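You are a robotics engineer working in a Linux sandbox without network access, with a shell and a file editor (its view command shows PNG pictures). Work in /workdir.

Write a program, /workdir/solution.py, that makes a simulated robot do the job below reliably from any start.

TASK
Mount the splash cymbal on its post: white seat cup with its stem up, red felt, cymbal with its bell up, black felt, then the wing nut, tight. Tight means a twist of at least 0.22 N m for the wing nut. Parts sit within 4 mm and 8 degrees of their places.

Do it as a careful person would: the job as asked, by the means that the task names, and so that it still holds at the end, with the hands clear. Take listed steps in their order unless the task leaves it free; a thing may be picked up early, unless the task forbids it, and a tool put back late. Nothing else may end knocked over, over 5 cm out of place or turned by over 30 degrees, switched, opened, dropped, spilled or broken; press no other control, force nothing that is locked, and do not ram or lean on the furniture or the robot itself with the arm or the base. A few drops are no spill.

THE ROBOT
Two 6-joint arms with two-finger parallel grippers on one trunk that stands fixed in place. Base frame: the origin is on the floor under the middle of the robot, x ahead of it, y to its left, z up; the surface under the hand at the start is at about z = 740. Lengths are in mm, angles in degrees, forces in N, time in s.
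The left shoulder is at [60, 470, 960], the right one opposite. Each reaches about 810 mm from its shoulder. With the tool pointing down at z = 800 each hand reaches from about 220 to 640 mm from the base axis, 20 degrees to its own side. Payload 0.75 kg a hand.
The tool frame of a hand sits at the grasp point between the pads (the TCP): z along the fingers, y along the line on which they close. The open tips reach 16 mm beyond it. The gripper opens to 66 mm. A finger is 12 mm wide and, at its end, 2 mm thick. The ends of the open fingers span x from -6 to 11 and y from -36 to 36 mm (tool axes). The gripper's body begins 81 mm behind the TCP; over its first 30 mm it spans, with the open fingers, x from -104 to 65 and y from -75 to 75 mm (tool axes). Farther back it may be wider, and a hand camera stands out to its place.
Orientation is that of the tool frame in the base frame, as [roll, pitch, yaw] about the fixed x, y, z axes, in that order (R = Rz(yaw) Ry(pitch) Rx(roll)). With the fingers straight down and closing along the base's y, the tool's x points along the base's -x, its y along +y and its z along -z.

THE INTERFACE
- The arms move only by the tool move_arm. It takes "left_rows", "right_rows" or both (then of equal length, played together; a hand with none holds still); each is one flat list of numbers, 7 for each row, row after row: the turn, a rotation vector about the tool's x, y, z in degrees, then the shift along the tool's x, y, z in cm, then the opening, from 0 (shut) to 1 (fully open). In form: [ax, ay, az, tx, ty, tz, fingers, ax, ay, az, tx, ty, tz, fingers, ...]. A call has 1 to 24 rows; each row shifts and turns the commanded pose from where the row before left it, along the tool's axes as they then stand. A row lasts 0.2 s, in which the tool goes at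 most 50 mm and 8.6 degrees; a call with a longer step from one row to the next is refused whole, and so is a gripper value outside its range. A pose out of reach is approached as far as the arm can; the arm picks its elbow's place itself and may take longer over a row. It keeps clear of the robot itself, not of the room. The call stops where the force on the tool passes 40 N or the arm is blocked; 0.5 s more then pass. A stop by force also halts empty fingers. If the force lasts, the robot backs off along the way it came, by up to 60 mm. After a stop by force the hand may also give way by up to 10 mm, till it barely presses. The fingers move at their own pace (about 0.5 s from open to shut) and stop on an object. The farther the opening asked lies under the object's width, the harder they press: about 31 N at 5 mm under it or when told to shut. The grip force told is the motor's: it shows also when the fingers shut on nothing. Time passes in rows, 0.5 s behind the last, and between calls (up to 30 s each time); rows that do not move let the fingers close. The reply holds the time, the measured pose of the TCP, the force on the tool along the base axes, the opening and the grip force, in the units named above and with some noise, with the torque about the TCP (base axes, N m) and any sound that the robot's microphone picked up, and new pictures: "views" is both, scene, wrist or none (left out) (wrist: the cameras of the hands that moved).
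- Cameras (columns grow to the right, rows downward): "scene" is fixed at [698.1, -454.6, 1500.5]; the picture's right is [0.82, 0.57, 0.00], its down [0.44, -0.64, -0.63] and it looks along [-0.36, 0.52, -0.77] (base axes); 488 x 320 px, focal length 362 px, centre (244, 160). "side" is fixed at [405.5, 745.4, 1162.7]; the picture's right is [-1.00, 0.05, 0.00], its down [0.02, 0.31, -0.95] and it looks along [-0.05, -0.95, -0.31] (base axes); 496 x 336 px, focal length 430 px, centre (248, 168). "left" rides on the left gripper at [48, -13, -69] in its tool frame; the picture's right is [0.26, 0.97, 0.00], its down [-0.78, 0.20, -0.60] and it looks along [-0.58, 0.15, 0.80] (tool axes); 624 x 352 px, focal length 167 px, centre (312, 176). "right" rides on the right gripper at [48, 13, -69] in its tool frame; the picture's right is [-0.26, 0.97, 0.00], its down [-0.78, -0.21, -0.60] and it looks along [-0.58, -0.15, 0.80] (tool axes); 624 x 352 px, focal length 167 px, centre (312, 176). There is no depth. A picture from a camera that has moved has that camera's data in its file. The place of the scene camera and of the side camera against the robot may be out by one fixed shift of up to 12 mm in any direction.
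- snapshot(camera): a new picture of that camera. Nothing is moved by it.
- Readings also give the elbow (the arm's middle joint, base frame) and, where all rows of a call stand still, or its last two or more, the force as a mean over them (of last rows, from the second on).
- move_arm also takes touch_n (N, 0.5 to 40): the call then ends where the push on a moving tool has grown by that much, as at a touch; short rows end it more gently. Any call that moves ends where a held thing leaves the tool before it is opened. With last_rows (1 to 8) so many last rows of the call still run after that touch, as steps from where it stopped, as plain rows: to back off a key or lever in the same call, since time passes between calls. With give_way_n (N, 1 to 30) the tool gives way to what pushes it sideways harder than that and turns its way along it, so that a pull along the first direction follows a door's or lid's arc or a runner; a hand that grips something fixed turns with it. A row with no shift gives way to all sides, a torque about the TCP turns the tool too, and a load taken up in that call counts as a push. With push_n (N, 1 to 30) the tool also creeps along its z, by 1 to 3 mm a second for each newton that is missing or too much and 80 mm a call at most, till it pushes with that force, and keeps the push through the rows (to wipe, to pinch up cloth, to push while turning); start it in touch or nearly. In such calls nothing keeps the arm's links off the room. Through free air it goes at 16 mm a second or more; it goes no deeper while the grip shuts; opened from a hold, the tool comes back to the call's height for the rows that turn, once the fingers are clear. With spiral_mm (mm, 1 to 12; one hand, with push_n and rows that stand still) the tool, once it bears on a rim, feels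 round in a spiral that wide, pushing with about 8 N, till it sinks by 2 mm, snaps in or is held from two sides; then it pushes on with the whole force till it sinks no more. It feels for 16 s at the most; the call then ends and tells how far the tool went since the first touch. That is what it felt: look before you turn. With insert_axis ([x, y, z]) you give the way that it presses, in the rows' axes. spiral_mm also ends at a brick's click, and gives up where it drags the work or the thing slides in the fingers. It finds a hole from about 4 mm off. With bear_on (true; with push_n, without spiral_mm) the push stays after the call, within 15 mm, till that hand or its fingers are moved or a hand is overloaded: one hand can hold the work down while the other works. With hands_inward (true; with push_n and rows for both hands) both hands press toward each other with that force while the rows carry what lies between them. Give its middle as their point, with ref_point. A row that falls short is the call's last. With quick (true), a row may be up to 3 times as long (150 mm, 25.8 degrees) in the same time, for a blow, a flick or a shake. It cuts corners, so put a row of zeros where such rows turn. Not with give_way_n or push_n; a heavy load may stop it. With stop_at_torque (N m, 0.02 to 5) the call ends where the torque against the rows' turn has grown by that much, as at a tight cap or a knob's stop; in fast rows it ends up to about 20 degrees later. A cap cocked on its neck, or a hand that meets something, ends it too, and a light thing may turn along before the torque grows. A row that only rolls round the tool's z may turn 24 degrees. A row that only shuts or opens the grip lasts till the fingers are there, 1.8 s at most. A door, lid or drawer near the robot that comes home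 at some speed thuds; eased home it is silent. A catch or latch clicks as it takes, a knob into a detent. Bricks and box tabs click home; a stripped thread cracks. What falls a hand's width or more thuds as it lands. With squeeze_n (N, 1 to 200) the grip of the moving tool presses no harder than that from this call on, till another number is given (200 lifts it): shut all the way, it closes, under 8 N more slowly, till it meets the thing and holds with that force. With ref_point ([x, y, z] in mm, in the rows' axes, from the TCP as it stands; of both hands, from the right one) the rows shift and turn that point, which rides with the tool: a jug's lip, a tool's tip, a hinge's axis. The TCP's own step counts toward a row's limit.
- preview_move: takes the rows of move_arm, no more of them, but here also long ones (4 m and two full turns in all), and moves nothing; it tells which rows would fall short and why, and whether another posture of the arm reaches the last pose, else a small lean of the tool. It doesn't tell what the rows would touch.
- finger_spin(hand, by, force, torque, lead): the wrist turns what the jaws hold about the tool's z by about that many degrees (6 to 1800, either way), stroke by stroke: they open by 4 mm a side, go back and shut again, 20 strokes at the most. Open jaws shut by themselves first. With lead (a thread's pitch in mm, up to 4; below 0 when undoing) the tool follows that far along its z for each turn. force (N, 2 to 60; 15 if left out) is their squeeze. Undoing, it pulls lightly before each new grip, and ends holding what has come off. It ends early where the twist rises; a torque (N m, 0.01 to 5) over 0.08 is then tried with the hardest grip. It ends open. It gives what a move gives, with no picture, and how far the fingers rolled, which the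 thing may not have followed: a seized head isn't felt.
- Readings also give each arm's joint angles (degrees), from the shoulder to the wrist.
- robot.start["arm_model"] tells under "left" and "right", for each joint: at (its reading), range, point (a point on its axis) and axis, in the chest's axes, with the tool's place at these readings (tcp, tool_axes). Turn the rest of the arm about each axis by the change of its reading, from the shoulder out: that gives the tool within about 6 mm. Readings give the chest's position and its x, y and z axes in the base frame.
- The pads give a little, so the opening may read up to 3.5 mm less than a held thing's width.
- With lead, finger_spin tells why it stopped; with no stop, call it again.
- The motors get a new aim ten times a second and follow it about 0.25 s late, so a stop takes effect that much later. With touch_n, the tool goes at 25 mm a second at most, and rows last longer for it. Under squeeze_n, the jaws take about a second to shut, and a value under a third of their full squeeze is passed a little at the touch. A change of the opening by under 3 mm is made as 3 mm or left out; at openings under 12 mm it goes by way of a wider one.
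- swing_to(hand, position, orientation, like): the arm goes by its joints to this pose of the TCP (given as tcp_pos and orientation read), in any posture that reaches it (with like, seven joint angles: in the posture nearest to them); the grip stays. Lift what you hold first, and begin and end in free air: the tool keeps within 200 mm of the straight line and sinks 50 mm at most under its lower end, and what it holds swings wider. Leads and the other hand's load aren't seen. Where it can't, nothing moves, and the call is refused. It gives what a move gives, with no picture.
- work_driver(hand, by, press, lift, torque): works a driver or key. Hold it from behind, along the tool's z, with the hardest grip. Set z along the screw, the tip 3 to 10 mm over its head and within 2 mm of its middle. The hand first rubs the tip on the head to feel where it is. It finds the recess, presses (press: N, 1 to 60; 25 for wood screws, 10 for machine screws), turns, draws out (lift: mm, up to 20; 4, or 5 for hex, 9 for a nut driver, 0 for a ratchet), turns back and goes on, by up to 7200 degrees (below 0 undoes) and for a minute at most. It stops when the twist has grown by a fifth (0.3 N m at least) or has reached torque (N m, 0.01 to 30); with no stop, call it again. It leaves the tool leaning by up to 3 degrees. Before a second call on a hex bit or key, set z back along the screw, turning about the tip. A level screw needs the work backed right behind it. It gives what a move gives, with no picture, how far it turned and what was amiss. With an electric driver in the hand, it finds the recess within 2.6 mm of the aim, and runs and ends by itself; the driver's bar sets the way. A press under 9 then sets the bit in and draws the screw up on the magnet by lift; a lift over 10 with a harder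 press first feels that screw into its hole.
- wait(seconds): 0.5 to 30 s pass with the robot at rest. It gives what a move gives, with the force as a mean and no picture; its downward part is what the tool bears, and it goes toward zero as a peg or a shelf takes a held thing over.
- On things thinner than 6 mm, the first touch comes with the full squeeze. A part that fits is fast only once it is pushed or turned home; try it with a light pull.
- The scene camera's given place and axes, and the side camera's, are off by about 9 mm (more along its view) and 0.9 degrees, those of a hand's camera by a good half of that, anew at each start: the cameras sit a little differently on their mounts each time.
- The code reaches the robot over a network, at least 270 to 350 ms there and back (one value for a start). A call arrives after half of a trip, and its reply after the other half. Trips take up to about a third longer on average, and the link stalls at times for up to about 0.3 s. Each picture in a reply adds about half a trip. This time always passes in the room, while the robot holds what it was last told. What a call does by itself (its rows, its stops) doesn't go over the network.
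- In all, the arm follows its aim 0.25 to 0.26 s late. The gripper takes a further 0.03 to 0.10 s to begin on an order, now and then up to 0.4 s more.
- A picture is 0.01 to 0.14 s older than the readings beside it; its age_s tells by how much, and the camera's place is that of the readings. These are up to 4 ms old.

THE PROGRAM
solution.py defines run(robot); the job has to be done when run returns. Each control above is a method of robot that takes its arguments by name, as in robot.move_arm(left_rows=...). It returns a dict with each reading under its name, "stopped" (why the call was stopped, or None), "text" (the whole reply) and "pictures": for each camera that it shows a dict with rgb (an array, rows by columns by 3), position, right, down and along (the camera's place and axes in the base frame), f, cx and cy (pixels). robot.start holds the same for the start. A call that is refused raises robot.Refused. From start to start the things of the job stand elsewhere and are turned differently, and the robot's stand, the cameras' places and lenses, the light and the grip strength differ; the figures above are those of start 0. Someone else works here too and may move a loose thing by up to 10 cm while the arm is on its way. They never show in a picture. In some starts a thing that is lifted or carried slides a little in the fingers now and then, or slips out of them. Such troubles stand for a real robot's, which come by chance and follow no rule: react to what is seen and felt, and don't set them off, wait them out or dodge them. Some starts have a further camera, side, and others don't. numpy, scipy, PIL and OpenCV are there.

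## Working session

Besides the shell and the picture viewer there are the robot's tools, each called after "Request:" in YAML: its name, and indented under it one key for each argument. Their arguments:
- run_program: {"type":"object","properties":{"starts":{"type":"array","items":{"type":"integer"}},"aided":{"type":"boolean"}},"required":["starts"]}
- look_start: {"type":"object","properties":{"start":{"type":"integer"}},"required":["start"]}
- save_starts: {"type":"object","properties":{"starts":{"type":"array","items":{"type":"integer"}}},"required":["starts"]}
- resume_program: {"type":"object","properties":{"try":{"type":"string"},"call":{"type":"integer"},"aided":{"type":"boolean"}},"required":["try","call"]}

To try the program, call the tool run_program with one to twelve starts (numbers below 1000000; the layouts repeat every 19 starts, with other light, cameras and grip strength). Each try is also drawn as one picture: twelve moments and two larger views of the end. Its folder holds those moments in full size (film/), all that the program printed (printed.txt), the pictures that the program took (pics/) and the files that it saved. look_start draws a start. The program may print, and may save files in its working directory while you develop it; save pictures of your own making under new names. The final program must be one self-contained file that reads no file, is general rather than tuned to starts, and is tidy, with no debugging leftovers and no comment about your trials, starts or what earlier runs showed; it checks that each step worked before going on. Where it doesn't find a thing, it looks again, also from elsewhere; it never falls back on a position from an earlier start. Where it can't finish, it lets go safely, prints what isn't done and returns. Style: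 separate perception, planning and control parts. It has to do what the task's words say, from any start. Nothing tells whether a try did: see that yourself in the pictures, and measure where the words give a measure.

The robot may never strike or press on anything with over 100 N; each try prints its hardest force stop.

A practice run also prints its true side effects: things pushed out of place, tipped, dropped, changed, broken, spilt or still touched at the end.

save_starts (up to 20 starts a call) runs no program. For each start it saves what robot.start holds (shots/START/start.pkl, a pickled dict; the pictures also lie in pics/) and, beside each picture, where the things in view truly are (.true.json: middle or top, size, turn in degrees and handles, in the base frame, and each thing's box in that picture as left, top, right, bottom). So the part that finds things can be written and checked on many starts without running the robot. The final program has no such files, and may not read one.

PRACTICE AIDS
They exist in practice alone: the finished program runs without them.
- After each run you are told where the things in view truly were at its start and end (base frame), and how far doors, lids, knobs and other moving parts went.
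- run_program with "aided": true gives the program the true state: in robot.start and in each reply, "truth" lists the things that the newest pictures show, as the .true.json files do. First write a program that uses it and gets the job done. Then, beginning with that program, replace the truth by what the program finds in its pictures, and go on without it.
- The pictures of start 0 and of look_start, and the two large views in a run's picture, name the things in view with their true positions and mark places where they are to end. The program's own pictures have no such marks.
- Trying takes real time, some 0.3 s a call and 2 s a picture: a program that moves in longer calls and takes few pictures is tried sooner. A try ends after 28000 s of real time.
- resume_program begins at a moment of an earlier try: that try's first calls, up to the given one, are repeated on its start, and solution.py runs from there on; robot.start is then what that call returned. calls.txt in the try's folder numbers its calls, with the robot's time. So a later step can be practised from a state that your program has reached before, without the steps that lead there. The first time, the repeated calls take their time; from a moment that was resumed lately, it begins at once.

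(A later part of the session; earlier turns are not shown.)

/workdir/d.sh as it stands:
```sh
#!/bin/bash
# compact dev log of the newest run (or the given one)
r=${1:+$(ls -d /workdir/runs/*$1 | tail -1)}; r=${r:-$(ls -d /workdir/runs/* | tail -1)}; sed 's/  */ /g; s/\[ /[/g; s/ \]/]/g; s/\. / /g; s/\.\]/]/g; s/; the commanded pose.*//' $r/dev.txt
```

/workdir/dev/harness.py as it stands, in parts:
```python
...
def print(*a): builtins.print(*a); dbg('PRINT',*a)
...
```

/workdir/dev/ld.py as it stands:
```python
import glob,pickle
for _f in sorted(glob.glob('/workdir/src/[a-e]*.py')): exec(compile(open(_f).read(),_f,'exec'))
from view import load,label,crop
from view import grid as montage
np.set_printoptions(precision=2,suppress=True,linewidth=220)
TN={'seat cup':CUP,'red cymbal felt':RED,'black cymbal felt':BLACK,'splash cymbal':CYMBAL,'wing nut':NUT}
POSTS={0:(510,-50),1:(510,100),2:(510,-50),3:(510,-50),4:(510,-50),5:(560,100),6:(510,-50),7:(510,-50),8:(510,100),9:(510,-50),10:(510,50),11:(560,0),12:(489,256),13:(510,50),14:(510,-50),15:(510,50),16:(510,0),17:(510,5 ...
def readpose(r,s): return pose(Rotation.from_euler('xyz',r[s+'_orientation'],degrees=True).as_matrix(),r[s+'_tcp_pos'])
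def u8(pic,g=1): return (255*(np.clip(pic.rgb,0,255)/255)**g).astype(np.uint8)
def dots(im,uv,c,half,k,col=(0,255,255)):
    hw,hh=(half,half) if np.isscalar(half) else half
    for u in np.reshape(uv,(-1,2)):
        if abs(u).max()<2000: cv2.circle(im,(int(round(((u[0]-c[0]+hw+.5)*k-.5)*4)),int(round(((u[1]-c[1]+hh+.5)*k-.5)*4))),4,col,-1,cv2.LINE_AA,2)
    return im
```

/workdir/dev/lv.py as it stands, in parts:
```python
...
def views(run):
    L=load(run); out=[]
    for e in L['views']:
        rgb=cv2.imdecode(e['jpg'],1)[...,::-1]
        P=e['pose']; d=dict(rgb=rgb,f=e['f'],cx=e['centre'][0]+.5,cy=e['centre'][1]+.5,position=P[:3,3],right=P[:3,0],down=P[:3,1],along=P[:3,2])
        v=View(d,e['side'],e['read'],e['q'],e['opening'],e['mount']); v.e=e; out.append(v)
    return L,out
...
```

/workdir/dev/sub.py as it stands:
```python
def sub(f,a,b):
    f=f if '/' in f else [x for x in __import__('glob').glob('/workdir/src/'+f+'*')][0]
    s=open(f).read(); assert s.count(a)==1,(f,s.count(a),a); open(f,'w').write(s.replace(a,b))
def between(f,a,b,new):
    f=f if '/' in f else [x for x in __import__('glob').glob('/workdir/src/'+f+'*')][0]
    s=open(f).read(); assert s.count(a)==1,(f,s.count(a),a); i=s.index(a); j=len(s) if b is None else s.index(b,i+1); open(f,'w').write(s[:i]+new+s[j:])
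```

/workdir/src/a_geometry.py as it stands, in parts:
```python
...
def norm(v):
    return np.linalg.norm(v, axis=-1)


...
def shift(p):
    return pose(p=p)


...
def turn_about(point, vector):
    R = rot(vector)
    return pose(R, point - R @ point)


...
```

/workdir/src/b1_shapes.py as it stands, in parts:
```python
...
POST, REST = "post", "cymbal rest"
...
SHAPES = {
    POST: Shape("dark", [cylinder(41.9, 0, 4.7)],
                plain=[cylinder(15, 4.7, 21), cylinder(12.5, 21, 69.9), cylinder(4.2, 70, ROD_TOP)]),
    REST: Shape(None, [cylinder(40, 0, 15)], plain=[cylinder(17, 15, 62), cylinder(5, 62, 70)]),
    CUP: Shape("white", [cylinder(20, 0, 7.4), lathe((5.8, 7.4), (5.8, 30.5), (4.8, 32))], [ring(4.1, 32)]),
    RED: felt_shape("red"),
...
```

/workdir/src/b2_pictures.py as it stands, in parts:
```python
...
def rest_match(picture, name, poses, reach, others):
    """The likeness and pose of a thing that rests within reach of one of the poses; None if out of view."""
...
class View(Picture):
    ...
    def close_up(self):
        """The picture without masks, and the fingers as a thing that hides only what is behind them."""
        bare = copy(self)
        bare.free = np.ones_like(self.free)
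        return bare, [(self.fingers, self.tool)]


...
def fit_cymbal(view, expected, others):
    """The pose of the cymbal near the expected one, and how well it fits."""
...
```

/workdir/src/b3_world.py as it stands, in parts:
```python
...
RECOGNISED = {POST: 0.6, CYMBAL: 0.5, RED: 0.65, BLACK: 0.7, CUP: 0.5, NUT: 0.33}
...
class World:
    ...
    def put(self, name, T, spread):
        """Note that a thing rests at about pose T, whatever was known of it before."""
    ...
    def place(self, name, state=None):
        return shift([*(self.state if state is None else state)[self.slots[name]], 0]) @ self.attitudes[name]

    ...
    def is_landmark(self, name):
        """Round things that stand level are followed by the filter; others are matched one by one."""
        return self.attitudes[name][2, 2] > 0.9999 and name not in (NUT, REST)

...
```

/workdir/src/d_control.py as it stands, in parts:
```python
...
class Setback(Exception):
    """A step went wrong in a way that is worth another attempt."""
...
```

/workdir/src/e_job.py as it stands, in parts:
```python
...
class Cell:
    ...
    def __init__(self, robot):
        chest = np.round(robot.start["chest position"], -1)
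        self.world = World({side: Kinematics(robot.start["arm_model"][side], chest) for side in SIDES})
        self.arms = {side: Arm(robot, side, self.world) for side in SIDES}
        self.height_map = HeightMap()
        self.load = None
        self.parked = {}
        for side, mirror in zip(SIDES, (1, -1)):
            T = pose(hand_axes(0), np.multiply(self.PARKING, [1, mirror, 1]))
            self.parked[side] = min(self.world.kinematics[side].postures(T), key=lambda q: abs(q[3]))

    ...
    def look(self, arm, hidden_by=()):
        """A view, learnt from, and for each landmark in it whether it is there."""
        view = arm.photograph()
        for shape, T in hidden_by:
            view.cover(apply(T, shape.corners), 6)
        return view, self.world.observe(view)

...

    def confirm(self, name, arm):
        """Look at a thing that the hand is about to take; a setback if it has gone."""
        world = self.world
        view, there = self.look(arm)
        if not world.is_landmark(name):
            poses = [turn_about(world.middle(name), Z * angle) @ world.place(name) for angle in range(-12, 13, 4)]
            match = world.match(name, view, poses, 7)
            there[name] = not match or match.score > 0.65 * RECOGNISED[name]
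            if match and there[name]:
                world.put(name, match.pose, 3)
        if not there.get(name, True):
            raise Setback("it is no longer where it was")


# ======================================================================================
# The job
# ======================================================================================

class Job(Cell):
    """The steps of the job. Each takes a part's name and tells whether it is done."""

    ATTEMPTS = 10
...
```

```bash
cd /workdir; cat src/b3_world.py
```

```text
# ======================================================================================
# Perception: where the hands and the things truly are
# ======================================================================================

# The least likeness at which a thing counts as recognised, on the table and on the post.
RECOGNISED = {POST: 0.6, CYMBAL: 0.5, RED: 0.65, BLACK: 0.7, CUP: 0.5, NUT: 0.33}
RECOGNISED_ON_POST = {RED: 0.45, BLACK: 0.45, CUP: 0.35, NUT: 0.29}


class World:
    """A Kalman filter for the errors of each arm's readings and the places (x, y) of the things.

    An arm's errors are: joint offsets (6), sag under gravity (4), the pose of its foot (6), the
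    pose of its fingers (6), and a small remainder (6) that changes as the arm moves.
    """

    ARM_SPREAD = np.r_[0.7, 1, 1, 1.8, 1.8, 2.2, [0.2] * 4, 0.5, 0.5, 0.3, 6, 6, 5,
                       0.6, 0.6, 1.5, 1.5, 1.5, 1.5, [0.15] * 3, [0.5] * 3]
    REMAINDER = slice(22, 28)

    def __init__(self, kinematics):
        count = len(self.ARM_SPREAD)
        self.kinematics = kinematics
        self.slots = {side: np.arange(count) + count * i for i, side in enumerate(SIDES)}
        self.slots.update({name: np.arange(2) + 2 * count + 2 * i for i, name in enumerate(SHAPES)})
        self.state = np.zeros(2 * count + 2 * len(SHAPES))
        self.covariance = np.diag(np.r_[self.ARM_SPREAD, self.ARM_SPREAD, np.ones(2 * len(SHAPES))] ** 2)
        self.attitudes = {}
        self.on_post = set()
        self.last_look = {}

    # ---- the things

    def put(self, name, T, spread):
        """Note that a thing rests at about pose T, whatever was known of it before."""
        slot = self.slots[name]
        self.state[slot] = T[:2, 3]
        self.covariance[slot, :] = self.covariance[:, slot] = 0
        self.covariance[slot, slot] = spread ** 2
        self.attitudes[name] = pose(T[:3, :3], Z * T[2, 3])
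        self.on_post.discard(name)

    def tie(self, name, base, attitude, play):
        """Note that a thing is centred on another, within the play."""
        slot, other = self.slots[name], self.slots[base]
        self.state[slot] = self.state[other]
        self.covariance[slot, :] = self.covariance[other, :]
        self.covariance[:, slot] = self.covariance[:, other]
        self.covariance[slot, slot] += play ** 2
        self.attitudes[name] = attitude

    def stack(self, name, T):
        self.tie(name, POST, pose(T[:3, :3], Z * T[2, 3]), 0.3 if name in (CUP, NUT) else 0.8)
        self.on_post.add(name)

    def forget(self, name):
        self.attitudes.pop(name, None)
        self.on_post.discard(name)

    def place(self, name, state=None):
        return shift([*(self.state if state is None else state)[self.slots[name]], 0]) @ self.attitudes[name]

    def middle(self, name):
        return apply(self.place(name), SHAPES[name].middle)

    def things(self, without=(), state=None):
        return [(SHAPES[name], self.place(name, state)) for name in self.attitudes if name not in without]

    def is_landmark(self, name):
        """Round things that stand level are followed by the filter; others are matched one by one."""
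        return self.attitudes[name][2, 2] > 0.9999 and name not in (NUT, REST)

    def find(self, name, views, places, fallen=False):
        """Search the views for a thing and note the place that they agree on most."""
        matches = [search(self.aim(view), name, places, self.things([name, REST][:1 + (name == CYMBAL)]), fallen)
                   for view in views]
        matches = [match for match in matches if match and match.score > RECOGNISED[name]]
        if matches:
            middles = np.array([apply(match.pose, SHAPES[name].middle) for match in matches])
            weights = np.array([match.score - 0.7 * RECOGNISED[name] for match in matches]) ** 2
            support = (norm(middles[:, None] - middles) < 40) @ weights
            self.put(name, matches[np.argmax(support + weights)].pose, 20)
        return bool(matches)

    def match(self, name, view, poses, reach):
        """The best match in a near view for a thing within reach of one of the poses; None if out of view."""
        bare, fingers = view.close_up()
        others = fingers + self.things([name, REST][:1 + (name == CYMBAL)])
        groups = [[T for T in poses if upright(T) == standing] for standing in (True, False)]
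        return best_of(rest_match(bare, name, group, reach, others) for group in groups if group)

    # ---- the arms

    def _model(self, side, read, q, errors):
        """The fingers' true pose, and its step (as in nudge) for each of the errors."""
        _, points, axes = self.kinematics[side].chain(q)
        torques = self.kinematics[side].gravity(q)
        offsets = errors[:6] + np.r_[0, errors[6:10] * torques, 0]
        T = shift(errors[13:16]) @ turn_about(points[0], errors[10:13])
        for point, axis, offset in zip(points, axes, offsets):
            T = T @ turn_about(point, axis * offset)
        T = nudge(T @ read @ pose(rot(errors[16:19]), errors[19:22]), errors[self.REMAINDER])
        turns = lambda point, axis: np.c_[axis, np.radians(np.cross(axis, T[:3, 3] - point))].T
        joints, slides = turns(points, axes), np.eye(6)[:, 3:]
        return T, np.hstack([joints, joints[:, 1:5] * torques, turns(points[0], np.eye(3)), slides,
                             np.kron(np.eye(2), T[:3, :3]), np.eye(6)])

    def true_pose(self, side, read, q):
        return self._model(side, read, q, self.state[self.slots[side]])[0]

    def reading_for(self, side, goal, q):
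        """The joint angles near q that the arm reads when its fingers truly are at goal."""
        arm, read = self.kinematics[side], goal
        for _ in range(4):
            q = arm.inverse(read, q)
            read = read @ inv(self.true_pose(side, read, q)) @ goal
        return arm.inverse(read, q)

    def joint_offsets(self, side):
        return self.state[self.slots[side][:6]]

    def nominal(self, side, goals):
        """The goals as a flawless arm would have to reach them, by the errors of foot and fingers."""
        errors = self.state[self.slots[side]]
        foot = shift(errors[13:16]) @ turn_about(self.kinematics[side].points[0], errors[10:13])
        return inv(foot) @ goals @ inv(pose(rot(errors[16:19]), errors[19:22]))

    # ---- learning from pictures

    def aim(self, view, state=None):
        """Give the view the best known pose of its camera."""
        errors = (self.state if state is None else state)[self.slots[view.side]]
        view.pose = self._model(view.side, view.read, view.q, errors)[0] @ view.mount
        return view

    def _let_remainder_change(self, view):
        step = gap(self.last_look.get(view.side, view.read), view.read)
        kept = np.exp(-0.02 - norm(step[:3]) / 30 - norm(step[3:]) / 120)
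        slot = self.slots[view.side][self.REMAINDER]
        self.state[slot] *= kept
        self.covariance[slot, :] *= kept
        self.covariance[:, slot] *= kept
        self.covariance[slot, slot] += (1 - kept ** 2) * self.ARM_SPREAD[self.REMAINDER] ** 2
        self.last_look[view.side] = view.read

    def _linearise(self, view, state, marks):
        """Residuals and Jacobian of marks: (name, points on it, pixels found, normals)."""
        tool, by_error = self._model(view.side, view.read, view.q, state[self.slots[view.side]])
        residuals, rows = [], []
        for name, offsets, found, normals in marks:
            points = self.place(name, state)[:3, 3] + offsets
            miss = lambda T: ((view.project(points, T @ view.mount) - found) * normals).sum(1)
            residuals.append(miss(tool))
            by_step = np.transpose([miss(nudge(tool, 0.01 * s)) - residuals[-1] for s in np.eye(6)]) / 0.01
            rows.append(np.zeros((len(points), len(state))))
            rows[-1][:, self.slots[view.side]] = by_step @ by_error
            rows[-1][:, self.slots[name]] = -by_step[:, 3:5]
        return np.concatenate(residuals), np.vstack(rows)

    def _outline(self, view, name, state):
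        return view.outline(SHAPES[name], self.place(name, state), self.things([name], state))

    def _spot(self, view, name):
        """Search for a thing's outline around its expected place; None if too little is in view."""
        points, tangents, bounding, share = self._outline(view, name, self.state)
        points, tangents = points[bounding], tangents[bounding]
        if len(points) < 24 or share < 0.25 or norm(np.ptp(view.project(points), axis=0)) < 14:
            return None
        middle = np.tile(points.mean(0), (2, 1))
        offsets = middle - self.place(name)[:3, 3]
        jacobian = self._linearise(view, self.state, [(name, offsets, 0, np.eye(2))])[1]
        reach = np.clip(3 * np.sqrt(np.trace(jacobian @ self.covariance @ jacobian.T)), 3, 36)
        pixels, normals = view.normals(points, tangents)
        shifts = grid(reach, 1, np.eye(2))
        width = 1.8 + 0.01 * min(reach, 15) * np.sqrt(norm(np.ptp(pixels, axis=0)))
        moved = pixels + shifts[:, None]
        scores = (view.contrast(SHAPES[name].cue, moved, normals, width) * view.shows(moved)).mean(1)
        return scores.max(), (name, offsets, view.project(middle) + shifts[np.argmax(scores)], np.eye(2))

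    def _trace(self, view, name, state, reach):
        """The edges found along a thing's outline as a mark, and the share that lies close to it."""
        points, tangents = self._outline(view, name, state)[:2]
        if len(points) < 12:
            return 0.0, None
        pixels, normals = view.normals(points, tangents)
        found, good = view.trace(pixels, normals, reach)
        mark = name, points[good] - self.place(name, state)[:3, 3], found[good], normals[good]
        return np.mean(good & (norm(found - pixels) < max(0.8, reach - 1))), mark

    def observe(self, view):
        """Learn from a view. Returns, for each landmark that should show, whether it is there."""
        self._let_remainder_change(view)
        spots = {name: self._spot(self.aim(view), name) for name in self.attitudes if self.is_landmark(name)}
        there = {name: spot[0] > 0.5 for name, spot in spots.items() if spot}
        marks = [spots[name][1] for name in there if there[name]]
        information, state = np.linalg.inv(self.covariance), self.state.copy()
        for scale in (20, 6, 3) if marks else ():
            state += robust_step(*self._linearise(view, state, marks), scale, 1.0, information, state - self.state)[0]
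        for reach in (3, 2, 1.5):
            traces = {name: self._trace(self.aim(view, state), name, state, reach) for name, *_ in marks}
            there.update({name: share > (0.2 if reach > 1.5 else 0.45) for name, (share, _) in traces.items()})
            marks = [mark for name, (_, mark) in traces.items() if there[name]]
            for _ in range(2 if marks else 0):
                residual, jacobian = self._linearise(view, state, marks)
                step, hessian = robust_step(residual, jacobian, reach / 3, 0.7, information, state - self.state)
                state += step
        if marks:
            self.state, self.covariance = state, np.linalg.inv(hessian)
        self.aim(view)
        return there


# ======================================================================================
# Perception: the room over the table
# ======================================================================================

class HeightMap:
    """How high things other than the known ones may stand: what is seen against bare table is empty."""

    CELL, TALL, ROBOT_FRONT, ROBOT_PLATE = 6.0, 280.0, 270.0, 95.0
    CORNER = np.array([120.0, -720.0, TABLE])

    def __init__(self):
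        self.cells = self.CORNER + self.CELL * np.moveaxis(np.mgrid[:115, :240, :1][..., 0], 0, -1)
        self.heights = np.where(self.cells[..., 0] < self.ROBOT_FRONT, self.ROBOT_PLATE, self.TALL)
        self.carve([], [])

    def carve(self, views, things):
        for view in views:
            table = bare_table(view, things)
            for height in np.r_[0:60:6, 60:self.TALL:20]:
                points = self.cells + Z * height
                pixels, steep = view.project(points), unit(view.pose[:3, 3] - points)[..., 2] > 0.67
                empty = steep & view.shows(pixels) & (sample(table, pixels, cv2.INTER_NEAREST) > 0)
                self.heights[empty] = np.minimum(self.heights[empty], height)
        for shape, T in things:
            self.heights[norm((self.cells - apply(T, shape.middle))[..., :2]) < 1.2 * shape.radius + 12] = 0
        levels = np.arange(1, self.TALL / self.CELL + 12) * self.CELL
        self.distances = (distance_transform_edt(levels > self.heights[..., None]) - 0.5) * self.CELL

    def clearance(self, points):
        index = np.clip(np.round((points - self.CORNER) / self.CELL - Z), 0, np.array(self.distances.shape) - 1)
        return self.distances[tuple(np.moveaxis(index.astype(int), -1, 0))]

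    def table_places(self):
        """Places (x, y) on or beside the bare table in front of the robot."""
        near = cv2.dilate((self.heights == 0).astype(np.uint8), np.ones((9, 9))) > 0
        x, y, _ = np.moveaxis(self.cells, -1, 0)
        return self.cells[near & (x > self.ROBOT_FRONT - 10) & (x < 700) & (abs(y) < 440)][:, :2]
```

```bash
cd /workdir; export OMP_NUM_THREADS=1; ./d.sh 057_start65 | grep -n -E "STEP|PRINT|look" | sed -n 30,60p; cat dev/lv.py
```

```text
65:#93 look l [342 11 850] corr [-0.3 0 0.2] PyC
68:#96 look l [346 35 909] corr [-0.1 0.1 -0.2] YR
70:#98 look l [357 15 809] corr [0 0 0.1] 
72:#100 look l [358 15 775] corr [0 0 0] 
78:#105 look l [359 15 800] corr [0 0 0] 
81:#114 look l [342 11 849] corr [0.1 -0.1 -0.1] PyC
84:#114 STEP black felt make_ready
87:#119 look l [523 193 908] corr [0.1 -0.3 -0.1] PYB
88:#121 look l [541 183 808] corr [-0.1 -0.4 -1] PB
89:#123 look l [539 183 773] corr [0.1 -0.1 0.1] PB
93:#128 look l [539 181 801] corr [-0.1 0.2 0.1] P
96:#137 look l [315 117 836] corr [-0.4 0.4 0.5] PCB
99:#137 STEP seat cup mount
102:#143 look r [581 12 924] corr [-0 -0.3 0.2] 
103:#145 look r [597 26 821] corr [0.9 -0 -3] C
104:#147 look r [596 25 789] corr [-0.4 0.1 -0.2] PC
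108:#152 look r [596 24 815] corr [-0.1 -0 0.1] 
110:#156 look r [506 93 908] corr [-0.2 -0.1 0.3] 
113:#159 look r [508 92 887] corr [-0 -0 0] 
117:#164 look r [509 93 900] corr [-0 -0 0] 
119:#164 STEP red felt mount
121:#167 look r [483 -128 909] corr [-0.1 -0 0.1] 
122:#169 look r [501 -113 808] corr [-0 0.4 -0.8] R
123:#171 look r [501 -114 773] corr [-0 -0.2 -0.3] R
127:#176 look r [501 -115 799] corr [-0 0.1 0.2] P
129:#180 look r [509 93 893] corr [-0.1 0.2 0.5] Yc
133:#183 look r [510 94 865] corr [0.2 0.4 -0.3] PYc
137:#188 look r [509 92 901] corr [-0.1 0 0.1] Yc
139:#188 STEP cymbal mount_cymbal
140:#192 look l [317 115 835] corr [0.2 0.2 -0.4] PBCR
142:#195 look l [344 15 849] corr [-0.1 -0.1 0.1] PycRB
from ld import *
def views(run):
    L=load(run); out=[]
    for e in L['views']:
        rgb=cv2.imdecode(e['jpg'],1)[...,::-1]
        P=e['pose']; d=dict(rgb=rgb,f=e['f'],cx=e['centre'][0]+.5,cy=e['centre'][1]+.5,position=P[:3,3],right=P[:3,0],down=P[:3,1],along=P[:3,2])
        v=View(d,e['side'],e['read'],e['q'],e['opening'],e['mount']); v.e=e; out.append(v)
    return L,out
if __name__=='__main__':
    import sys
    run=sorted(glob.glob('/workdir/runs/*'+sys.argv[1]))[-1].split('/')[-1]; L,V=views(run); ims=[]
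    ns=eval(sys.argv[2]); half=int(sys.argv[3]) if len(sys.argv)>3 else 0
    for v in V:
        if v.e['n'] in ns:
            fits=v.e['fits']; c=v.project(apply(fits[-1][1],SHAPES[fits[-1][0]].middle)) if fits and half else v.project(apply(v.tool,TIP)) if half else v.centre
            h=half or (312,176); k=200/half if half else 1
            im=crop(u8(v,0.8),c,h,k); bare,fg=v.close_up()
            for n,T in fits: dots(im,v.project(bare.outline(NUT_FROM_NEAR if n==NUT else SHAPES[n],T,fg).points),c,h,k)
            ims.append(label(im,v.e['n']))
    montage(ims,min(len(ims),4 if half else 3))
```

```bash
cd /workdir; export OMP_NUM_THREADS=1; ./d.sh 057_start65 | sed -n 139,185p | cut -c1-170; ./d.sh 057_start68 | grep -n -B8 "no longer" | cut -c1-170 | tail -30;  ./d.sh 057_start73 | grep -n -B8 "no longer" | cut -c1-170 | tail -30
```

```text
#188 STEP cymbal mount_cymbal
#192 look l [317 115 835] corr [0.2 0.2 -0.4] PBCR
#192 match black felt [0.96, 0.53] [325.4 102.9 746] y0 t0 true [322 104 746] y90 t0 z0
#195 look l [344 15 849] corr [-0.1 -0.1 0.1] PycRB
#195 match wing nut [0.6, 0.27] [356 2.8 752.5] y-3 t0 true [353 5 753] y-3 t0 z0
#195 PLAN cymbal left 90 -50 -45 5
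#195 PLAN cymbal left 90 -50 -45 5
#198 look l [382 325 976] corr [-0.3 1 -0.3] PYCR
#198 match cymbal [0.89] [435 312.8 793.7] y-0 t0 true [430 313 794] y-126 t0 z44
#198 route 3
#203 look l [358 402 905] corr [0.6 -0.7 1.8] PCRY
#205 look l [360 399 817] corr [0.6 0.3 -0.3] CRBy
#205 PRINT cymbal: it is no longer where it was; trying again
#208 route 3
#213 look l [382 325 974] corr [-0.5 0.4 -0.6] PCRY
#213 match cymbal [0.89] [434.9 312.4 793.8] y-0 t0 true [430 313 794] y-126 t0 z44
#216 look l [317 115 834] corr [0.4 -0.3 -0.2] PCRB
#216 match black felt [0.96, 0.52] [324.8 102.4 746] y0 t0 true [322 104 746] y90 t0 z0
#219 look l [344 14 850] corr [-0.2 -0.3 0.1] PcRyB
#219 match wing nut [0.63, 0.29] [356.1 2.6 752.5] y175 t0 true [353 5 753] y-3 t0 z0
#219 PLAN cymbal left 90 -50 -45 5
#219 PLAN cymbal left 90 -50 -45 5
#222 look l [382 325 976] corr [-0.3 0.7 -0.2] PCRY
#222 match cymbal [0.9] [434.8 312.2 793.8] y-0 t0 true [430 313 794] y-126 t0 z44
#222 route 3
#227 look l [358 402 904] corr [-0.2 -0.7 1.1] PCRY
#229 look l [359 399 816] corr [0.1 0 -0.3] CRBy
#229 PRINT cymbal: it is no longer where it was; trying again
#232 route 3
#237 look l [382 325 974] corr [-0.3 0.4 -0.4] PCRY
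#237 match cymbal [0.89] [434.6 312.1 793.8] y-0 t0 true [430 313 794] y-126 t0 z44
#240 look l [317 115 834] corr [0.2 -0.4 -0.2] PCRB
#240 match black felt [0.96, 0.52] [324.8 102.4 746] y-0 t0 true [322 104 746] y90 t0 z0
#243 look l [343 14 849] corr [0 -0.3 0] PcRyB
#243 match wing nut [0.59, 0.26] [355.8 2.5 752.5] y-2 t0 true [353 5 753] y-3 t0 z0
#243 PLAN cymbal left 90 -55 -45 4
#243 PLAN cymbal left 90 -55 -45 4
#246 look l [382 325 977] corr [-0.1 0.8 -0.1] PCRY
#246 match cymbal [0.89] [434.6 312 793.8] y-0 t0 true [430 313 794] y-126 t0 z44
#246 route 3
#251 look l [365 408 904] corr [-0.2 -0.7 0.8] PCRY
#253 look l [368 405 817] corr [0.3 0.2 -0.2] CRBy
#253 PRINT cymbal: it is no longer where it was; trying again
#256 route 3
#261 look l [382 325 975] corr [-0.2 0.3 -0.5] PCRY
#261 match cymbal [0.88] [434.3 312.1 793.8] y-0 t0 true [430 313 794] y-126 t0 z44
#264 look l [317 115 834] corr [0.2 -0.3 -0.1] PCRB
36-#46 move l contact [363.2 -1.9 766] miss [0 0 0.5 0.9 0.9 0.1] F [-0.6 4.2 1.8]
37-#51 look l [355 12 854] corr [-1.1 0.5 -0] PYRBC
38-#51 match wing nut [0.19, 0.52] [369.6 0.6 750.5] y159 t90 true [364 0 750] y159 t90 z0
39-#51 PLAN wing nut left 6 w45.5 t26 h-111 at [365.1 -11] -> (array([370 , 2.2]), 'up') t54 h-90
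40-#54 look l [362 33 909] corr [0.2 -0.4 -0.2] PYRB
41-#54 match wing nut [0.62] [369.4 1 750.5] y156 t90 true [364 0 750] y159 t90 z0
42-#56 look l [375 16 809] corr [0.3 -0.2 -0.2] R
43-#56 match wing nut [0.02] [374.1 -6.2 750.5] y144 t90 true [418 -5 751] y150 t90 z-7
44:#56 PRINT wing nut: it is no longer where it was; trying again
--
145-#197 look l [396 -47 851] corr [-0.1 -0.1 -0] PB
146-#197 match wing nut [0.58, 0.3] [383.3 -78.8 752.5] y122 t0 true [378 -80 753] y123 t0 z0
147-#197 PLAN cymbal left 90 -50 -50 3
148-#197 PLAN cymbal left 90 -50 -50 3
149-#200 look l [491 216 981] corr [0.2 0.5 -0.4] PYCR
150-#200 match cymbal [0.92] [545 203.4 793.8] y0 t0 true [538 202 794] y-84 t0 z44
151-#203 look l [466 294 912] corr [0.6 -0.2 0] PCRBY
152-#205 look l [470 290 817] corr [0.1 0 0] By
153:#205 PRINT cymbal: it is no longer where it was; trying again
21-#29 PLAN cymbal left 90 -50 -50 4
22-#29 PLAN cymbal left 90 -50 -50 4
23-#29 STEP wing nut make_ready
24-#29 PLAN wing nut right 15 w13 t2 h-102 at [487.2 -145.6] -> (array([372.7, -132.8]), 'lie') t18 h80
25-#32 look r [476 -163 913] corr [0.4 -0.1 -0.2] RB
26-#32 match wing nut [0.47] [500.4 -147.7 750.5] y84 t90 true [497 -147 750] y86 t90 z0
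27-#34 look r [497 -150 814] corr [0.8 -0.1 0.1] B
28-#34 match wing nut [0.02] [500.3 -146.6 750.5] y95 t90 true [469 -92 750] y89 t90 z0
29:#34 PRINT wing nut: it is no longer where it was; trying again
--
120-#161 look l [298 12 849] corr [-0.3 0.6 -0] PYCRB
121-#161 match wing nut [0.48, 0.27] [310.2 0.1 752.5] y30 t0 true [310 1 753] y-150 t0 z0
122-#161 PLAN cymbal left 90 -50 -50 4
123-#161 PLAN cymbal left 90 -50 -50 4
124-#164 look l [437 190 976] corr [1.2 0.2 0.2] PYCR
125-#164 match cymbal [0.89] [487.7 177.6 793.7] y0 t0 true [486 177 794] y-91 t0 z44
126-#167 look l [408 269 904] corr [0 -0.5 0.2] PCRY
127-#169 look l [412 266 816] corr [0.4 0.1 0.4] CBy
128:#169 PRINT cymbal: it is no longer where it was; trying again
```

```bash
cd /workdir/dev; export OMP_NUM_THREADS=1; python lv.py 057_start65 "[203,205]"; cat ../src/b2_pictures.py
```

```text
# ======================================================================================
# Perception: pictures, and finding shapes in them
# ======================================================================================

def sample(image, pixels, method=cv2.INTER_LINEAR):
    rows = pixels.reshape(-1, pixels.shape[-2], 2).astype(np.float32)
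    values = [cv2.remap(image, part, None, method, borderMode=cv2.BORDER_REPLICATE)
              for part in np.array_split(rows, 1 + len(rows) // 30000)]
    return np.concatenate(values).reshape(pixels.shape[:-1] + image.shape[2:])


def camera_pose(data):
    return pose(Rotation.from_matrix(np.c_[data["right"], data["down"], data["along"]]).as_matrix(), data["position"])


Outline = namedtuple("Outline", "points tangents bounding share")
Match = namedtuple("Match", "score pose")


class Picture:
    """One camera's picture; pose is where the camera is believed to have been."""

    def __init__(self, data):
        self.rgb = data["rgb"].astype(np.float32)
        self.f = data["f"]
        self.centre = np.array([data["cx"], data["cy"]]) - 0.5
        self.size = np.array(self.rgb.shape[1::-1])
        self.pose = camera_pose(data)
        self.free = np.ones(self.rgb.shape[:2], np.uint8)
        self.smooth = cv2.GaussianBlur(self.rgb, (0, 0), 0.8)
        r, g, b = np.moveaxis(np.log(self.smooth + 10), 2, 0)
        glare = np.clip((self.smooth.min(2) - 190) / 40, 0, 1)
        vivid = cv2.dilate(np.maximum(r - b - 0.75, 0), np.ones((3, 3)))
        self.cues = {"red": r - g, "dark": -r, "white": 2.5 * r - g - 7 * vivid, "gold": 2.2 * r - g - 0.6 * b,
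                     "chrome": 4 * (r - g) + 0.6 * glare - 12 * vivid}

    @cached_property
    def grain(self):
        """Cosine and sine of twice the angle of the edges' normals, fading where there is no edge."""
        dx, dy = (cv2.Sobel(np.sqrt(self.smooth), -1, *order, scale=1 / 8) for order in ((1, 0), (0, 1)))
        xx, yy, xy = (dx * dx).sum(2), (dy * dy).sum(2), (dx * dy).sum(2)
        return np.dstack([xx - yy, 2 * xy]) / (xx + yy + 0.08)[..., None]

    def project(self, points, camera=None):
        local = apply(inv(self.pose if camera is None else camera), points)
        return self.centre + self.f * local[..., :2] / np.maximum(local[..., 2:], 1e-3)

    def pixel_size(self, points):
        """How many mm a pixel covers at the points."""
        return np.maximum(apply(inv(self.pose), points)[..., 2], 30) / self.f

    def shows(self, pixels, border=3):
        inside = ((pixels >= border) & (pixels < self.size - 1 - border)).all(-1)
        u, v = np.moveaxis(np.clip(np.round(pixels), 0, self.size - 1).astype(int), -1, 0)
        return inside & (self.free[v, u] > 0)

    def cover(self, points, margin=2):
        """Mark the convex hull of the points as hiding what lies behind it."""
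        hull = cv2.convexHull(np.clip(self.project(points), -5000, 5000).round().astype(np.int32))
        cv2.fillConvexPoly(self.free, hull, 0)
        cv2.polylines(self.free, [hull], True, 0, 2 * margin + 1)

    def unhidden(self, points, others):
        """Which points are in view, behind neither the hand nor one of the others (shape, pose)."""
        eye, keep = self.pose[:3, 3], self.shows(self.project(points))
        for shape, T in others:
            near = keep & (norm(np.cross(unit(points - eye), T[:3, 3] - eye)) < norm(shape.corners).max())
            if near.any():
                keep[near] = ~shape.blocks(apply(inv(T), points[near]), apply(inv(T), eye[None]))
        return keep

    def outline(self, shape, T, others=()):
        """The edges of a thing at pose T that are in view, and their share of all that face the camera."""
        points, tangents, bounding = shape.outline(apply(inv(T), self.pose[:3, 3]), T[2, :3])
        points, tangents = apply(T, points), tangents @ T[:3, :3].T
        keep = self.unhidden(points, others)
        return Outline(points[keep], tangents[keep], bounding[keep], keep.mean() if len(keep) else 0.0)

    def normals(self, points, tangents):
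        """The pixels of points on an edge, and the edge's outward normals there."""
        pixels = self.project(points)
        along = unit(self.project(points + 0.05 * tangents) - pixels)
        return pixels, np.c_[-along[:, 1], along[:, 0]]

    def trace(self, pixels, normals, reach):
        """The strongest edge near each pixel along its normal: where it is, and whether there is one."""
        steps = np.arange(-reach - 1, reach + 1.01, 0.25)
        line = pixels[:, None] + steps[:, None] * normals[:, None]
        across = np.c_[-normals[:, 1], normals[:, 0]][:, None]
        colours = sum(sample(self.rgb, line + k * across, cv2.INTER_CUBIC) for k in (-0.7, 0, 0.7)) / 3
        slope, steps = norm(colours[:, 6:] - colours[:, :-6]), steps[4:-4]
        before, middle, after = slope[:, :-2], slope[:, 1:-1], slope[:, 2:]
        peaks = (middle >= before) & (middle > after)
        best = np.arange(len(pixels)), np.argmax(peaks * middle * np.exp(-0.5 * (steps / reach) ** 2), 1)
        bend = np.minimum(before[best] - 2 * middle[best] + after[best], -1e-6)
        offset = steps[best[1]] + np.clip(0.125 * (before[best] - after[best]) / bend, -0.2, 0.2)
        return pixels + offset[:, None] * normals, peaks.any(1) & (middle[best] > 14)

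    def contrast(self, cue, pixels, normals, width=2.0):
        """By how much the cue is stronger inside an outline than outside, from -1 to 1."""
        image = self.cues[cue]
        step = sample(image, pixels - width * normals) - sample(image, pixels + width * normals)
        return np.clip(step / 0.4, -1, 1)

    def likeness(self, cue, outline, shifts):
        """How well the outline, moved by each of the shifts, agrees with the edges and colours; 1 at best."""
        points, tangents, bounding, _ = outline
        normals = self.normals(points, tangents)[1]
        pixels = self.project(points + shifts[:, None])
        shown = self.shows(pixels)
        doubled = np.c_[normals[:, 0] ** 2 - normals[:, 1] ** 2, 2 * normals[:, 0] * normals[:, 1]]
        edges = ((sample(self.grain, pixels) * doubled).sum(2) * shown).mean(1)
        if cue is None or not bounding.any():
            return edges
        colours = self.contrast(cue, pixels[:, bounding], normals[bounding]) * shown[:, bounding]
        return (edges + colours.mean(1)) / 2


def best_of(matches):
    return max(filter(None, matches), key=lambda match: match.score, default=None)


def best_match(picture, shape, poses, shifts, others=()):
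    """The best match among all poses and shifts; None if too little is in view."""
    matches = []
    for T in poses:
        outline = picture.outline(shape, T, others)
        if len(outline.points) >= 24 and outline.share > 0.3:
            scores = picture.likeness(shape.cue, outline, shifts) * np.sqrt(outline.share)
            matches.append(Match(scores.max(), shift(shifts[np.argmax(scores)]) @ T))
    return best_of(matches)


def robust_step(residual, jacobian, scale, sigma, information, error):
    """One Gauss-Newton step against outliers; error is the estimate's distance from its prior."""
    weight = 1 / (1 + (residual / scale) ** 2) / sigma ** 2
    hessian = information + jacobian.T @ (jacobian * weight[:, None])
    return -np.linalg.solve(hessian, jacobian.T @ (weight * residual) + information @ error), hessian


def fit_pose(picture, outline, start, prior, spread, axes=np.eye(3), reaches=(3, 2, 1.5, 1.5)):
    """Refine a rigid thing's pose so that its edges lie on the picture's.

    outline(T) gives edge points and tangents; spread is the prior's, in turns about and shifts along
    the given axes. Returns the pose and the share of the outline that has an edge on it.
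    """
    frame = np.kron(np.eye(2), axes)
    information = frame @ np.diag(np.power(spread, -2.0)) @ frame.T
    T, share = start, 0.0
    for reach in reaches:
        points, tangents = outline(T)[:2]
        if len(points) < 8:
            return T, 0.0
        pixels, normals = picture.normals(points, tangents)
        found, good = picture.trace(pixels, normals, reach)
        local = apply(inv(T), points)
        miss = lambda P: ((picture.project(apply(P, local)) - found) * normals).sum(1) * good
        for _ in range(3):
            residual = miss(T)
            jacobian = np.transpose([miss(nudge(T, 0.01 * step)) - residual for step in np.eye(6)]) / 0.01
            T = nudge(T, robust_step(residual, jacobian, reach / 4, 0.5, information, gap(prior, T))[0])
        share = np.mean(good & (abs(miss(T)) < 0.6))
    return T, share


def refine(picture, shape, T, spread, others, axes=np.eye(3)):
    T = fit_pose(picture, lambda P: picture.outline(shape, P, others), T, T, spread, axes)[0]
    return best_match(picture, shape, [T], np.zeros((1, 3)), others)


def likely_spots(picture, name, places, others, count):
    """Those of the places (x, y) at which a blob of the thing's size and colour stands out most."""
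    shape = SHAPES[name]
    middles = np.c_[places, np.full(len(places), TABLE + shape.middle[2] * 0.7 + ON_REST * (name == CYMBAL))]
    inner = np.vstack([ring(shape.radius * k, 0, 8) for k in (0.45, 0.75)])
    pixels = picture.project(middles[:, None] + np.vstack([inner, ring(shape.radius * 1.15 + 9, 0, 12)]))
    values = sample(picture.cues[shape.cue], pixels)
    around = np.sort(values[:, len(inner):], axis=1)[:, 8:9]
    scores = np.tanh((values[:, :len(inner)] - around) / 0.4).mean(1) * (picture.shows(pixels).mean(1) > 0.7)
    scores *= 1 - norm(sample(picture.grain, pixels[:, len(inner):])).mean(1)
    likely = (scores > 0.08) & (picture.pixel_size(middles) < 2.2 + shape.radius / 60)
    for other, T in others:
        may_lie_on_it = other is SHAPES[POST] and name in (CUP, RED)
        taken = (28 if may_lie_on_it else other.radius + 14) * (T[2, 3] < TABLE + 20)
        likely &= norm(places - apply(T, other.middle)[:2]) > taken
    likely[likely] = picture.unhidden(middles[likely], others)
    spots = []
    while len(spots) < count and likely.any():
        spots.append(places[np.argmax(scores * likely)])
        likely &= norm(places - spots[-1]) > shape.radius + 10
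    return spots


def rest_match(picture, name, poses, reach, others):
    """The likeness and pose of a thing that rests within reach of one of the poses; None if out of view."""
    step = picture.pixel_size(poses[0][:3, 3])
    shape = NUT_FROM_NEAR if name == NUT and upright(poses[0]) and step < 0.8 else SHAPES[name]
    match = best_match(picture, shape, poses, grid(reach, max(step, reach / 9), (X, Y)), others)
    spin = 8 if name == NUT or not upright(poses[0]) else 0.01
    return match and refine(picture, shape, match.pose, [0.01, 0.01, spin, 5, 5, 0.01], others)


def search(picture, name, places, others, fallen):
    """The likeness and pose of what looks most like the thing at the places (x, y); None if nothing does."""
    matches = [rest_match(picture, name, [shift([*spot, 0]) @ T for T in attitudes(name, fallen)], 12, others)
               for spot in likely_spots(picture, name, places, others, 3)]
    whole = [match for match in matches if match and picture.outline(SHAPES[name], match.pose, others).share > 0.85]
    return best_of(discount(picture, name, match, others) for match in whole)


def bare_table(picture, things):
    """The mask of the smooth, evenly tinted area that surrounds the things (shape, pose)."""
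    seeds = np.vstack([ring(shape.radius + k, TABLE, 12) + np.r_[T[:2, 3], 0] for shape, T in things for k in (15, 40)])
    u, v = picture.project(seeds[picture.unhidden(seeds, things)]).round().astype(int).T
    if len(u) < 10:
        return np.zeros_like(picture.free)
    logs = np.log(cv2.GaussianBlur(picture.rgb, (0, 0), 1.3) + 10)
    hue = logs[..., ::2] - logs[..., 1:2]
    slope = np.hypot(*(cv2.Sobel(logs[..., 1], -1, *order, scale=1 / 8) for order in ((1, 0), (0, 1))))
    plain = (norm(hue - np.median(hue[v, u], axis=0)) < 0.09) & (slope < 0.03) & (picture.free > 0)
    labels = cv2.connectedComponents(cv2.erode(plain.astype(np.uint8), np.ones((3, 3))), connectivity=4)[1]
    votes = np.bincount(labels[v, u], minlength=labels.max() + 1)
    votes[0] = 0
    return cv2.dilate((votes >= 5)[labels].astype(np.uint8), np.ones((5, 5))) & picture.free


def discount(picture, name, match, others):
    """The nut's likeness is lowered unless bare table surrounds it: any shiny detail resembles it somewhat."""
    if name != NUT:
        return match
    things, foot = [(SHAPES[NUT], match.pose), *others], np.r_[apply(match.pose, SHAPES[NUT].middle)[:2], TABLE]
    around = foot + ring(SHAPES[NUT].radius + 12)
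    for other, T in others:
        around = around[(norm(around - T[:3, 3]) > other.radius + 8) & (norm(foot - T[:3, 3]) > other.radius)]
    around = around[picture.unhidden(around, things)]
    bare = sample(bare_table(picture, things), picture.project(around), cv2.INTER_NEAREST).mean() if len(around) else 0
    return Match(match.score * min(bare / 0.9, 1) ** 2, match.pose)


# ======================================================================================
# Perception: the fingers
# ======================================================================================

# Corners of one finger in the tool frame, with y measured from its pad.
FINGER_EDGES = [((8.0, 0.1, 16.1), (-1.65, 0.0, 16.0), np.linspace(0.2, 0.8, 6)),
                ((-1.65, 0.0, 16.0), (-18.1, 4.55, -30.0), np.linspace(0.08, 1, 20)),
                ((13.0, 12.35, -8.0), (8.0, 1.95, 16.1), np.linspace(0, 0.92, 20))]
FINGER_HULLS = [[(8, 0, 16), (8, 2, 16), (-1.7, 0, 16), (-1.7, 2, 16), (-28, 7, -58), (20, 7, -45),
                 (16, 19, -23), (-25, 40, -50)],
                [(21, 6, -30), (21, 41, -42), (19, 30, -30), (27, 6, -50), (27, 42, -50), (-28, 7, -60), (-28, 42, -60),
                 (24, 6, -70), (24, 42, -70)]]


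def both_fingers(points, opening):
    points = np.add(points, Y * opening / 2)
    return points, points * [1, -1, 1]


def finger_outline(opening):
    points = np.vstack([np.add(a, np.outer(t, np.subtract(b, a))) for a, b, t in FINGER_EDGES])
    tangents = np.vstack([np.tile(unit(np.subtract(b, a)), (len(t), 1)) for a, b, t in FINGER_EDGES])
    return np.vstack(both_fingers(points, opening)), np.vstack([tangents, tangents * [-1, 1, -1]])


def find_fingers(picture, tool, opening):
    """The pose of the fingers that the picture shows near the pose read, and how well it fits."""
    points, tangents = finger_outline(opening)
    outline = lambda T: (apply(T, points), tangents @ T[:3, :3].T)
    normals = picture.normals(*outline(tool))[1]
    shifts = grid(15, 1.5, (X, Y, Z))
    pixels = picture.project(outline(tool)[0] + shifts[:, None])
    best = shifts[np.argmax(picture.contrast("dark", pixels, normals).mean(1))]
    return fit_pose(picture, outline, shift(best) @ tool, tool, [0.4] * 3 + [5] * 3, reaches=(4, 3, 2, 1.5))


def finger_shape(opening):
    return Shape(None, [finger for hull in FINGER_HULLS for finger in both_fingers(hull, opening)])


class View(Picture):
    """A picture from a hand's camera, with that arm's readings and its fingers masked."""

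    def __init__(self, data, side, read, q, opening, mount):
        super().__init__(data)
        self.side, self.read, self.q, self.opening, self.mount = side, read, q, opening, mount
        self.fingers = finger_shape(opening + 1)
        for finger in self.fingers.pieces:
            self.cover(apply(self.tool, finger))

    @property
    def tool(self):
        return self.pose @ inv(self.mount)

    def close_up(self):
        """The picture without masks, and the fingers as a thing that hides only what is behind them."""
        bare = copy(self)
        bare.free = np.ones_like(self.free)
        return bare, [(self.fingers, self.tool)]


# ======================================================================================
# Perception: parts in the hand and on the post
# ======================================================================================

def shape_in_hand(name, opening):
    if name in FELTS:
        return felt_shape(SHAPES[name].cue, np.clip(opening + 1, 28, FELT_WIDTH))
    return NUT_FROM_NEAR if name == NUT else SHAPES[name]


def fit_in_hand(view, shape, expected, others):
    """The pose of a part that may have slid or tipped between the pads, and how well it fits."""
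    bare, fingers = view.close_up()
    axes, others = view.tool[:3, :3], fingers + others
    match = best_match(bare, shape, [expected], grid(8, 0.7, axes.T[::2]), others)
    fits = [fit_pose(bare, lambda T: bare.outline(shape, T, others), start, expected, [2, 8, 2, 3, 0.7, 3], axes, (5, 3, 2, 1.5))
            for start in (expected, match.pose if match else expected)]
    return max(fits, key=lambda fit: fit[1])


def fit_cymbal(view, expected, others):
    """The pose of the cymbal near the expected one, and how well it fits."""
    bare, fingers = view.close_up()
    shape, others = SHAPES[CYMBAL], fingers + others
    match = best_match(bare, shape, [expected], grid(14, 2, (X, Y, Z)), others)
    return fit_pose(bare, lambda T: bare.outline(shape, T, others), match.pose if match else expected, expected,
                    [8, 8, 0.1, 10, 10, 10], reaches=(8, 5, 3, 2, 1.5))


def find_on_post(name, view, seat, others):
    """The likeness and pose of a small part somewhere on the rod, at or over its seat."""
    bare, fingers = view.close_up()
    shape, others = NUT_FROM_NEAR if name == NUT else SHAPES[name], fingers + others
    rises = np.arange(-2, TABLE + ROD_TOP - seat[2, 3], 0.7)
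    shifts = (np.outer(rises, Z)[:, None] + grid(1.4, 0.7, (X, Y))).reshape(-1, 3)
    poses = [seat @ turn(Z * angle) for angle in (range(0, 180, 5) if name == NUT else [0])]
    match = best_match(bare, shape, poses, shifts, others)
    return match and refine(bare, shape, match.pose, [2, 2, 4, 0.7, 0.7, 4], others)
```

View /workdir/v/a.png

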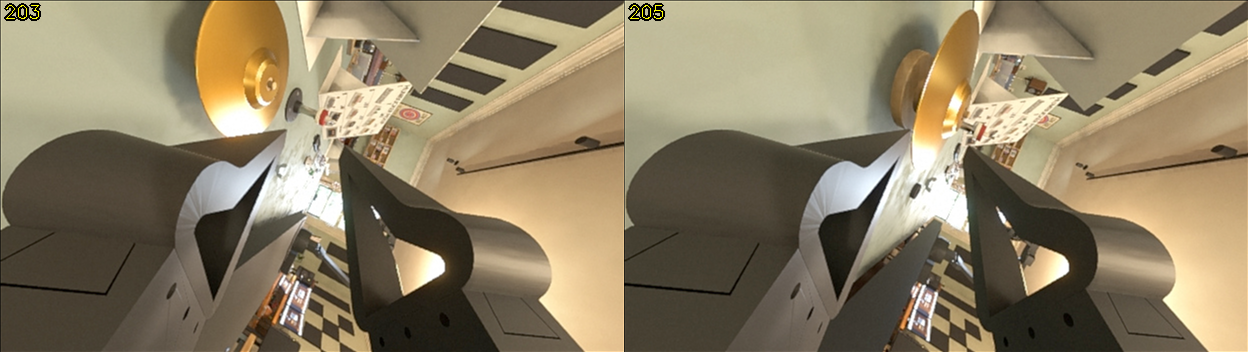

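```bash
cd /workdir/dev; export OMP_NUM_THREADS=1; cat > t_conf.py <<'E'
from lv import *
import sys
for run,n in (('057_start65',205),('057_start65',229),('057_start65',253),('057_start68',205),('057_start73',169),('057_start65',203)):
    L,V=views(run)
    v=[v for v in V if v.e['n']==n][0]
    things=v.e['things']
    if isinstance(things,dict): th=things
    else: th=dict(things)
    T=th[CYMBAL]
    others=[(SHAPES[k],P) for k,P in th.items() if k not in (CYMBAL,REST)]
    bare,fg=v.close_up()
    out=[]
    for d in (0,20,50,80):
        m=rest_match(bare,CYMBAL,[shift([d,0,0])@T],7,fg+others)
        out.append(m and (round(m.score,2),np.round((m.pose-T)[:3,3],1).tolist()))
    print(run,n,out, round(fit_cymbal(v,T,others)[1],2))
E
python t_conf.py
```

```text
057_start65 205 [(np.float64(0.5), [-2.8, 0.8, -0.0]), (np.float64(0.28), [10.9, 5.1, 0.0]), (np.float64(0.25), [57.1, -13.9, 0.0]), (np.float64(0.15), [70.2, -4.6, -0.0])] 0.7
057_start65 229 [(np.float64(0.49), [-2.7, 1.1, -0.0]), (np.float64(0.29), [10.5, 2.4, -0.0]), (np.float64(0.21), [53.1, -5.3, 0.0]), (np.float64(0.13), [70.7, -4.7, -0.0])] 0.71
057_start65 253 [(np.float64(0.49), [-1.6, 0.6, -0.0]), (np.float64(0.26), [10.7, 1.5, 0.0]), (np.float64(0.21), [52.0, -4.9, -0.0]), (np.float64(0.18), [69.6, -6.6, -0.0])] 0.73
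057_start68 205 [(np.float64(0.53), [-0.6, 0.1, -0.0]), (np.float64(0.2), [23.1, 8.3, -0.0]), (np.float64(0.23), [57.3, -6.9, -0.0]), (np.float64(0.18), [71.2, -5.0, -0.0])] 0.8
057_start73 169 [(np.float64(0.57), [-1.1, -0.2, -0.0]), (np.float64(0.23), [27.2, 6.6, -0.0]), (np.float64(0.17), [43.1, 10.2, -0.0]), (np.float64(0.13), [70.2, -6.6, 0.0])] 0.73
057_start65 203 [(np.float64(0.7), [0.0, 0.1, -0.0]), (np.float64(0.22), [11.9, 6.7, -0.0]), (np.float64(0.18), [50.5, -11.7, 0.0]), (np.float64(0.12), [87.8, 3.3, -0.0])] 0.84
```

```bash
cd /workdir; export OMP_NUM_THREADS=1; cat > /tmp/e1.py <<'E'
import sys; sys.path.insert(0,'dev')
from sub import *
between('e','    def confirm(self, name, arm):','''# ======================================================================================
# The job''','''    def confirm(self, name, arm):
        """Look at a thing that the hand is about to take; a setback if it has gone.

        Where it was missed once and then found at the same place, it merely shows badly from here.
        """
        world = self.world
        view, there = self.look(arm)
        if world.is_landmark(name) and there.get(name, True):
            return
        middle = world.middle(name)
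        poses = [turn_about(middle, Z * angle) @ world.place(name) for angle in range(-12, 13, 4)]
        match = world.match(name, view, poses, 7)
        if match and match.score > 0.65 * RECOGNISED[name]:
            if not world.is_landmark(name):
                world.put(name, match.pose, 3)
        elif match and norm(middle - self.missed_at.get(name, 0)) > 8:
            self.missed_at[name] = middle
            raise Setback("it is no longer where it was")


''')
sub('e','''        self.load = None
        self.parked = {}
''','''        self.load = None
        self.missed_at = {}
        self.parked = {}
''')
E
cat dev/sub.py; python /tmp/e1.py; grep -n -A26 "def confirm" src/e_job.py
```

```text
def sub(f,a,b):
    f=f if '/' in f else [x for x in __import__('glob').glob('/workdir/src/'+f+'*')][0]
    s=open(f).read(); assert s.count(a)==1,(f,s.count(a),a); open(f,'w').write(s.replace(a,b))
def between(f,a,b,new):
    f=f if '/' in f else [x for x in __import__('glob').glob('/workdir/src/'+f+'*')][0]
    s=open(f).read(); assert s.count(a)==1,(f,s.count(a),a); i=s.index(a); j=len(s) if b is None else s.index(b,i+1); open(f,'w').write(s[:i]+new+s[j:])
145:    def confirm(self, name, arm):
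146-        """Look at a thing that the hand is about to take; a setback if it has gone.
147-
148-        Where it was missed once and then found at the same place, it merely shows badly from here.
149-        """
150-        world = self.world
151-        view, there = self.look(arm)
152-        if world.is_landmark(name) and there.get(name, True):
153-            return
154-        middle = world.middle(name)
155-        poses = [turn_about(middle, Z * angle) @ world.place(name) for angle in range(-12, 13, 4)]
156-        match = world.match(name, view, poses, 7)
157-        if match and match.score > 0.65 * RECOGNISED[name]:
158-            if not world.is_landmark(name):
159-                world.put(name, match.pose, 3)
160-        elif match and norm(middle - self.missed_at.get(name, 0)) > 8:
161-            self.missed_at[name] = middle
162-            raise Setback("it is no longer where it was")
163-
164-
165-# ======================================================================================
166-# The job
167-# ======================================================================================
168-
169-class Job(Cell):
170-    """The steps of the job. Each takes a part's name and tells whether it is done."""
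171-
```

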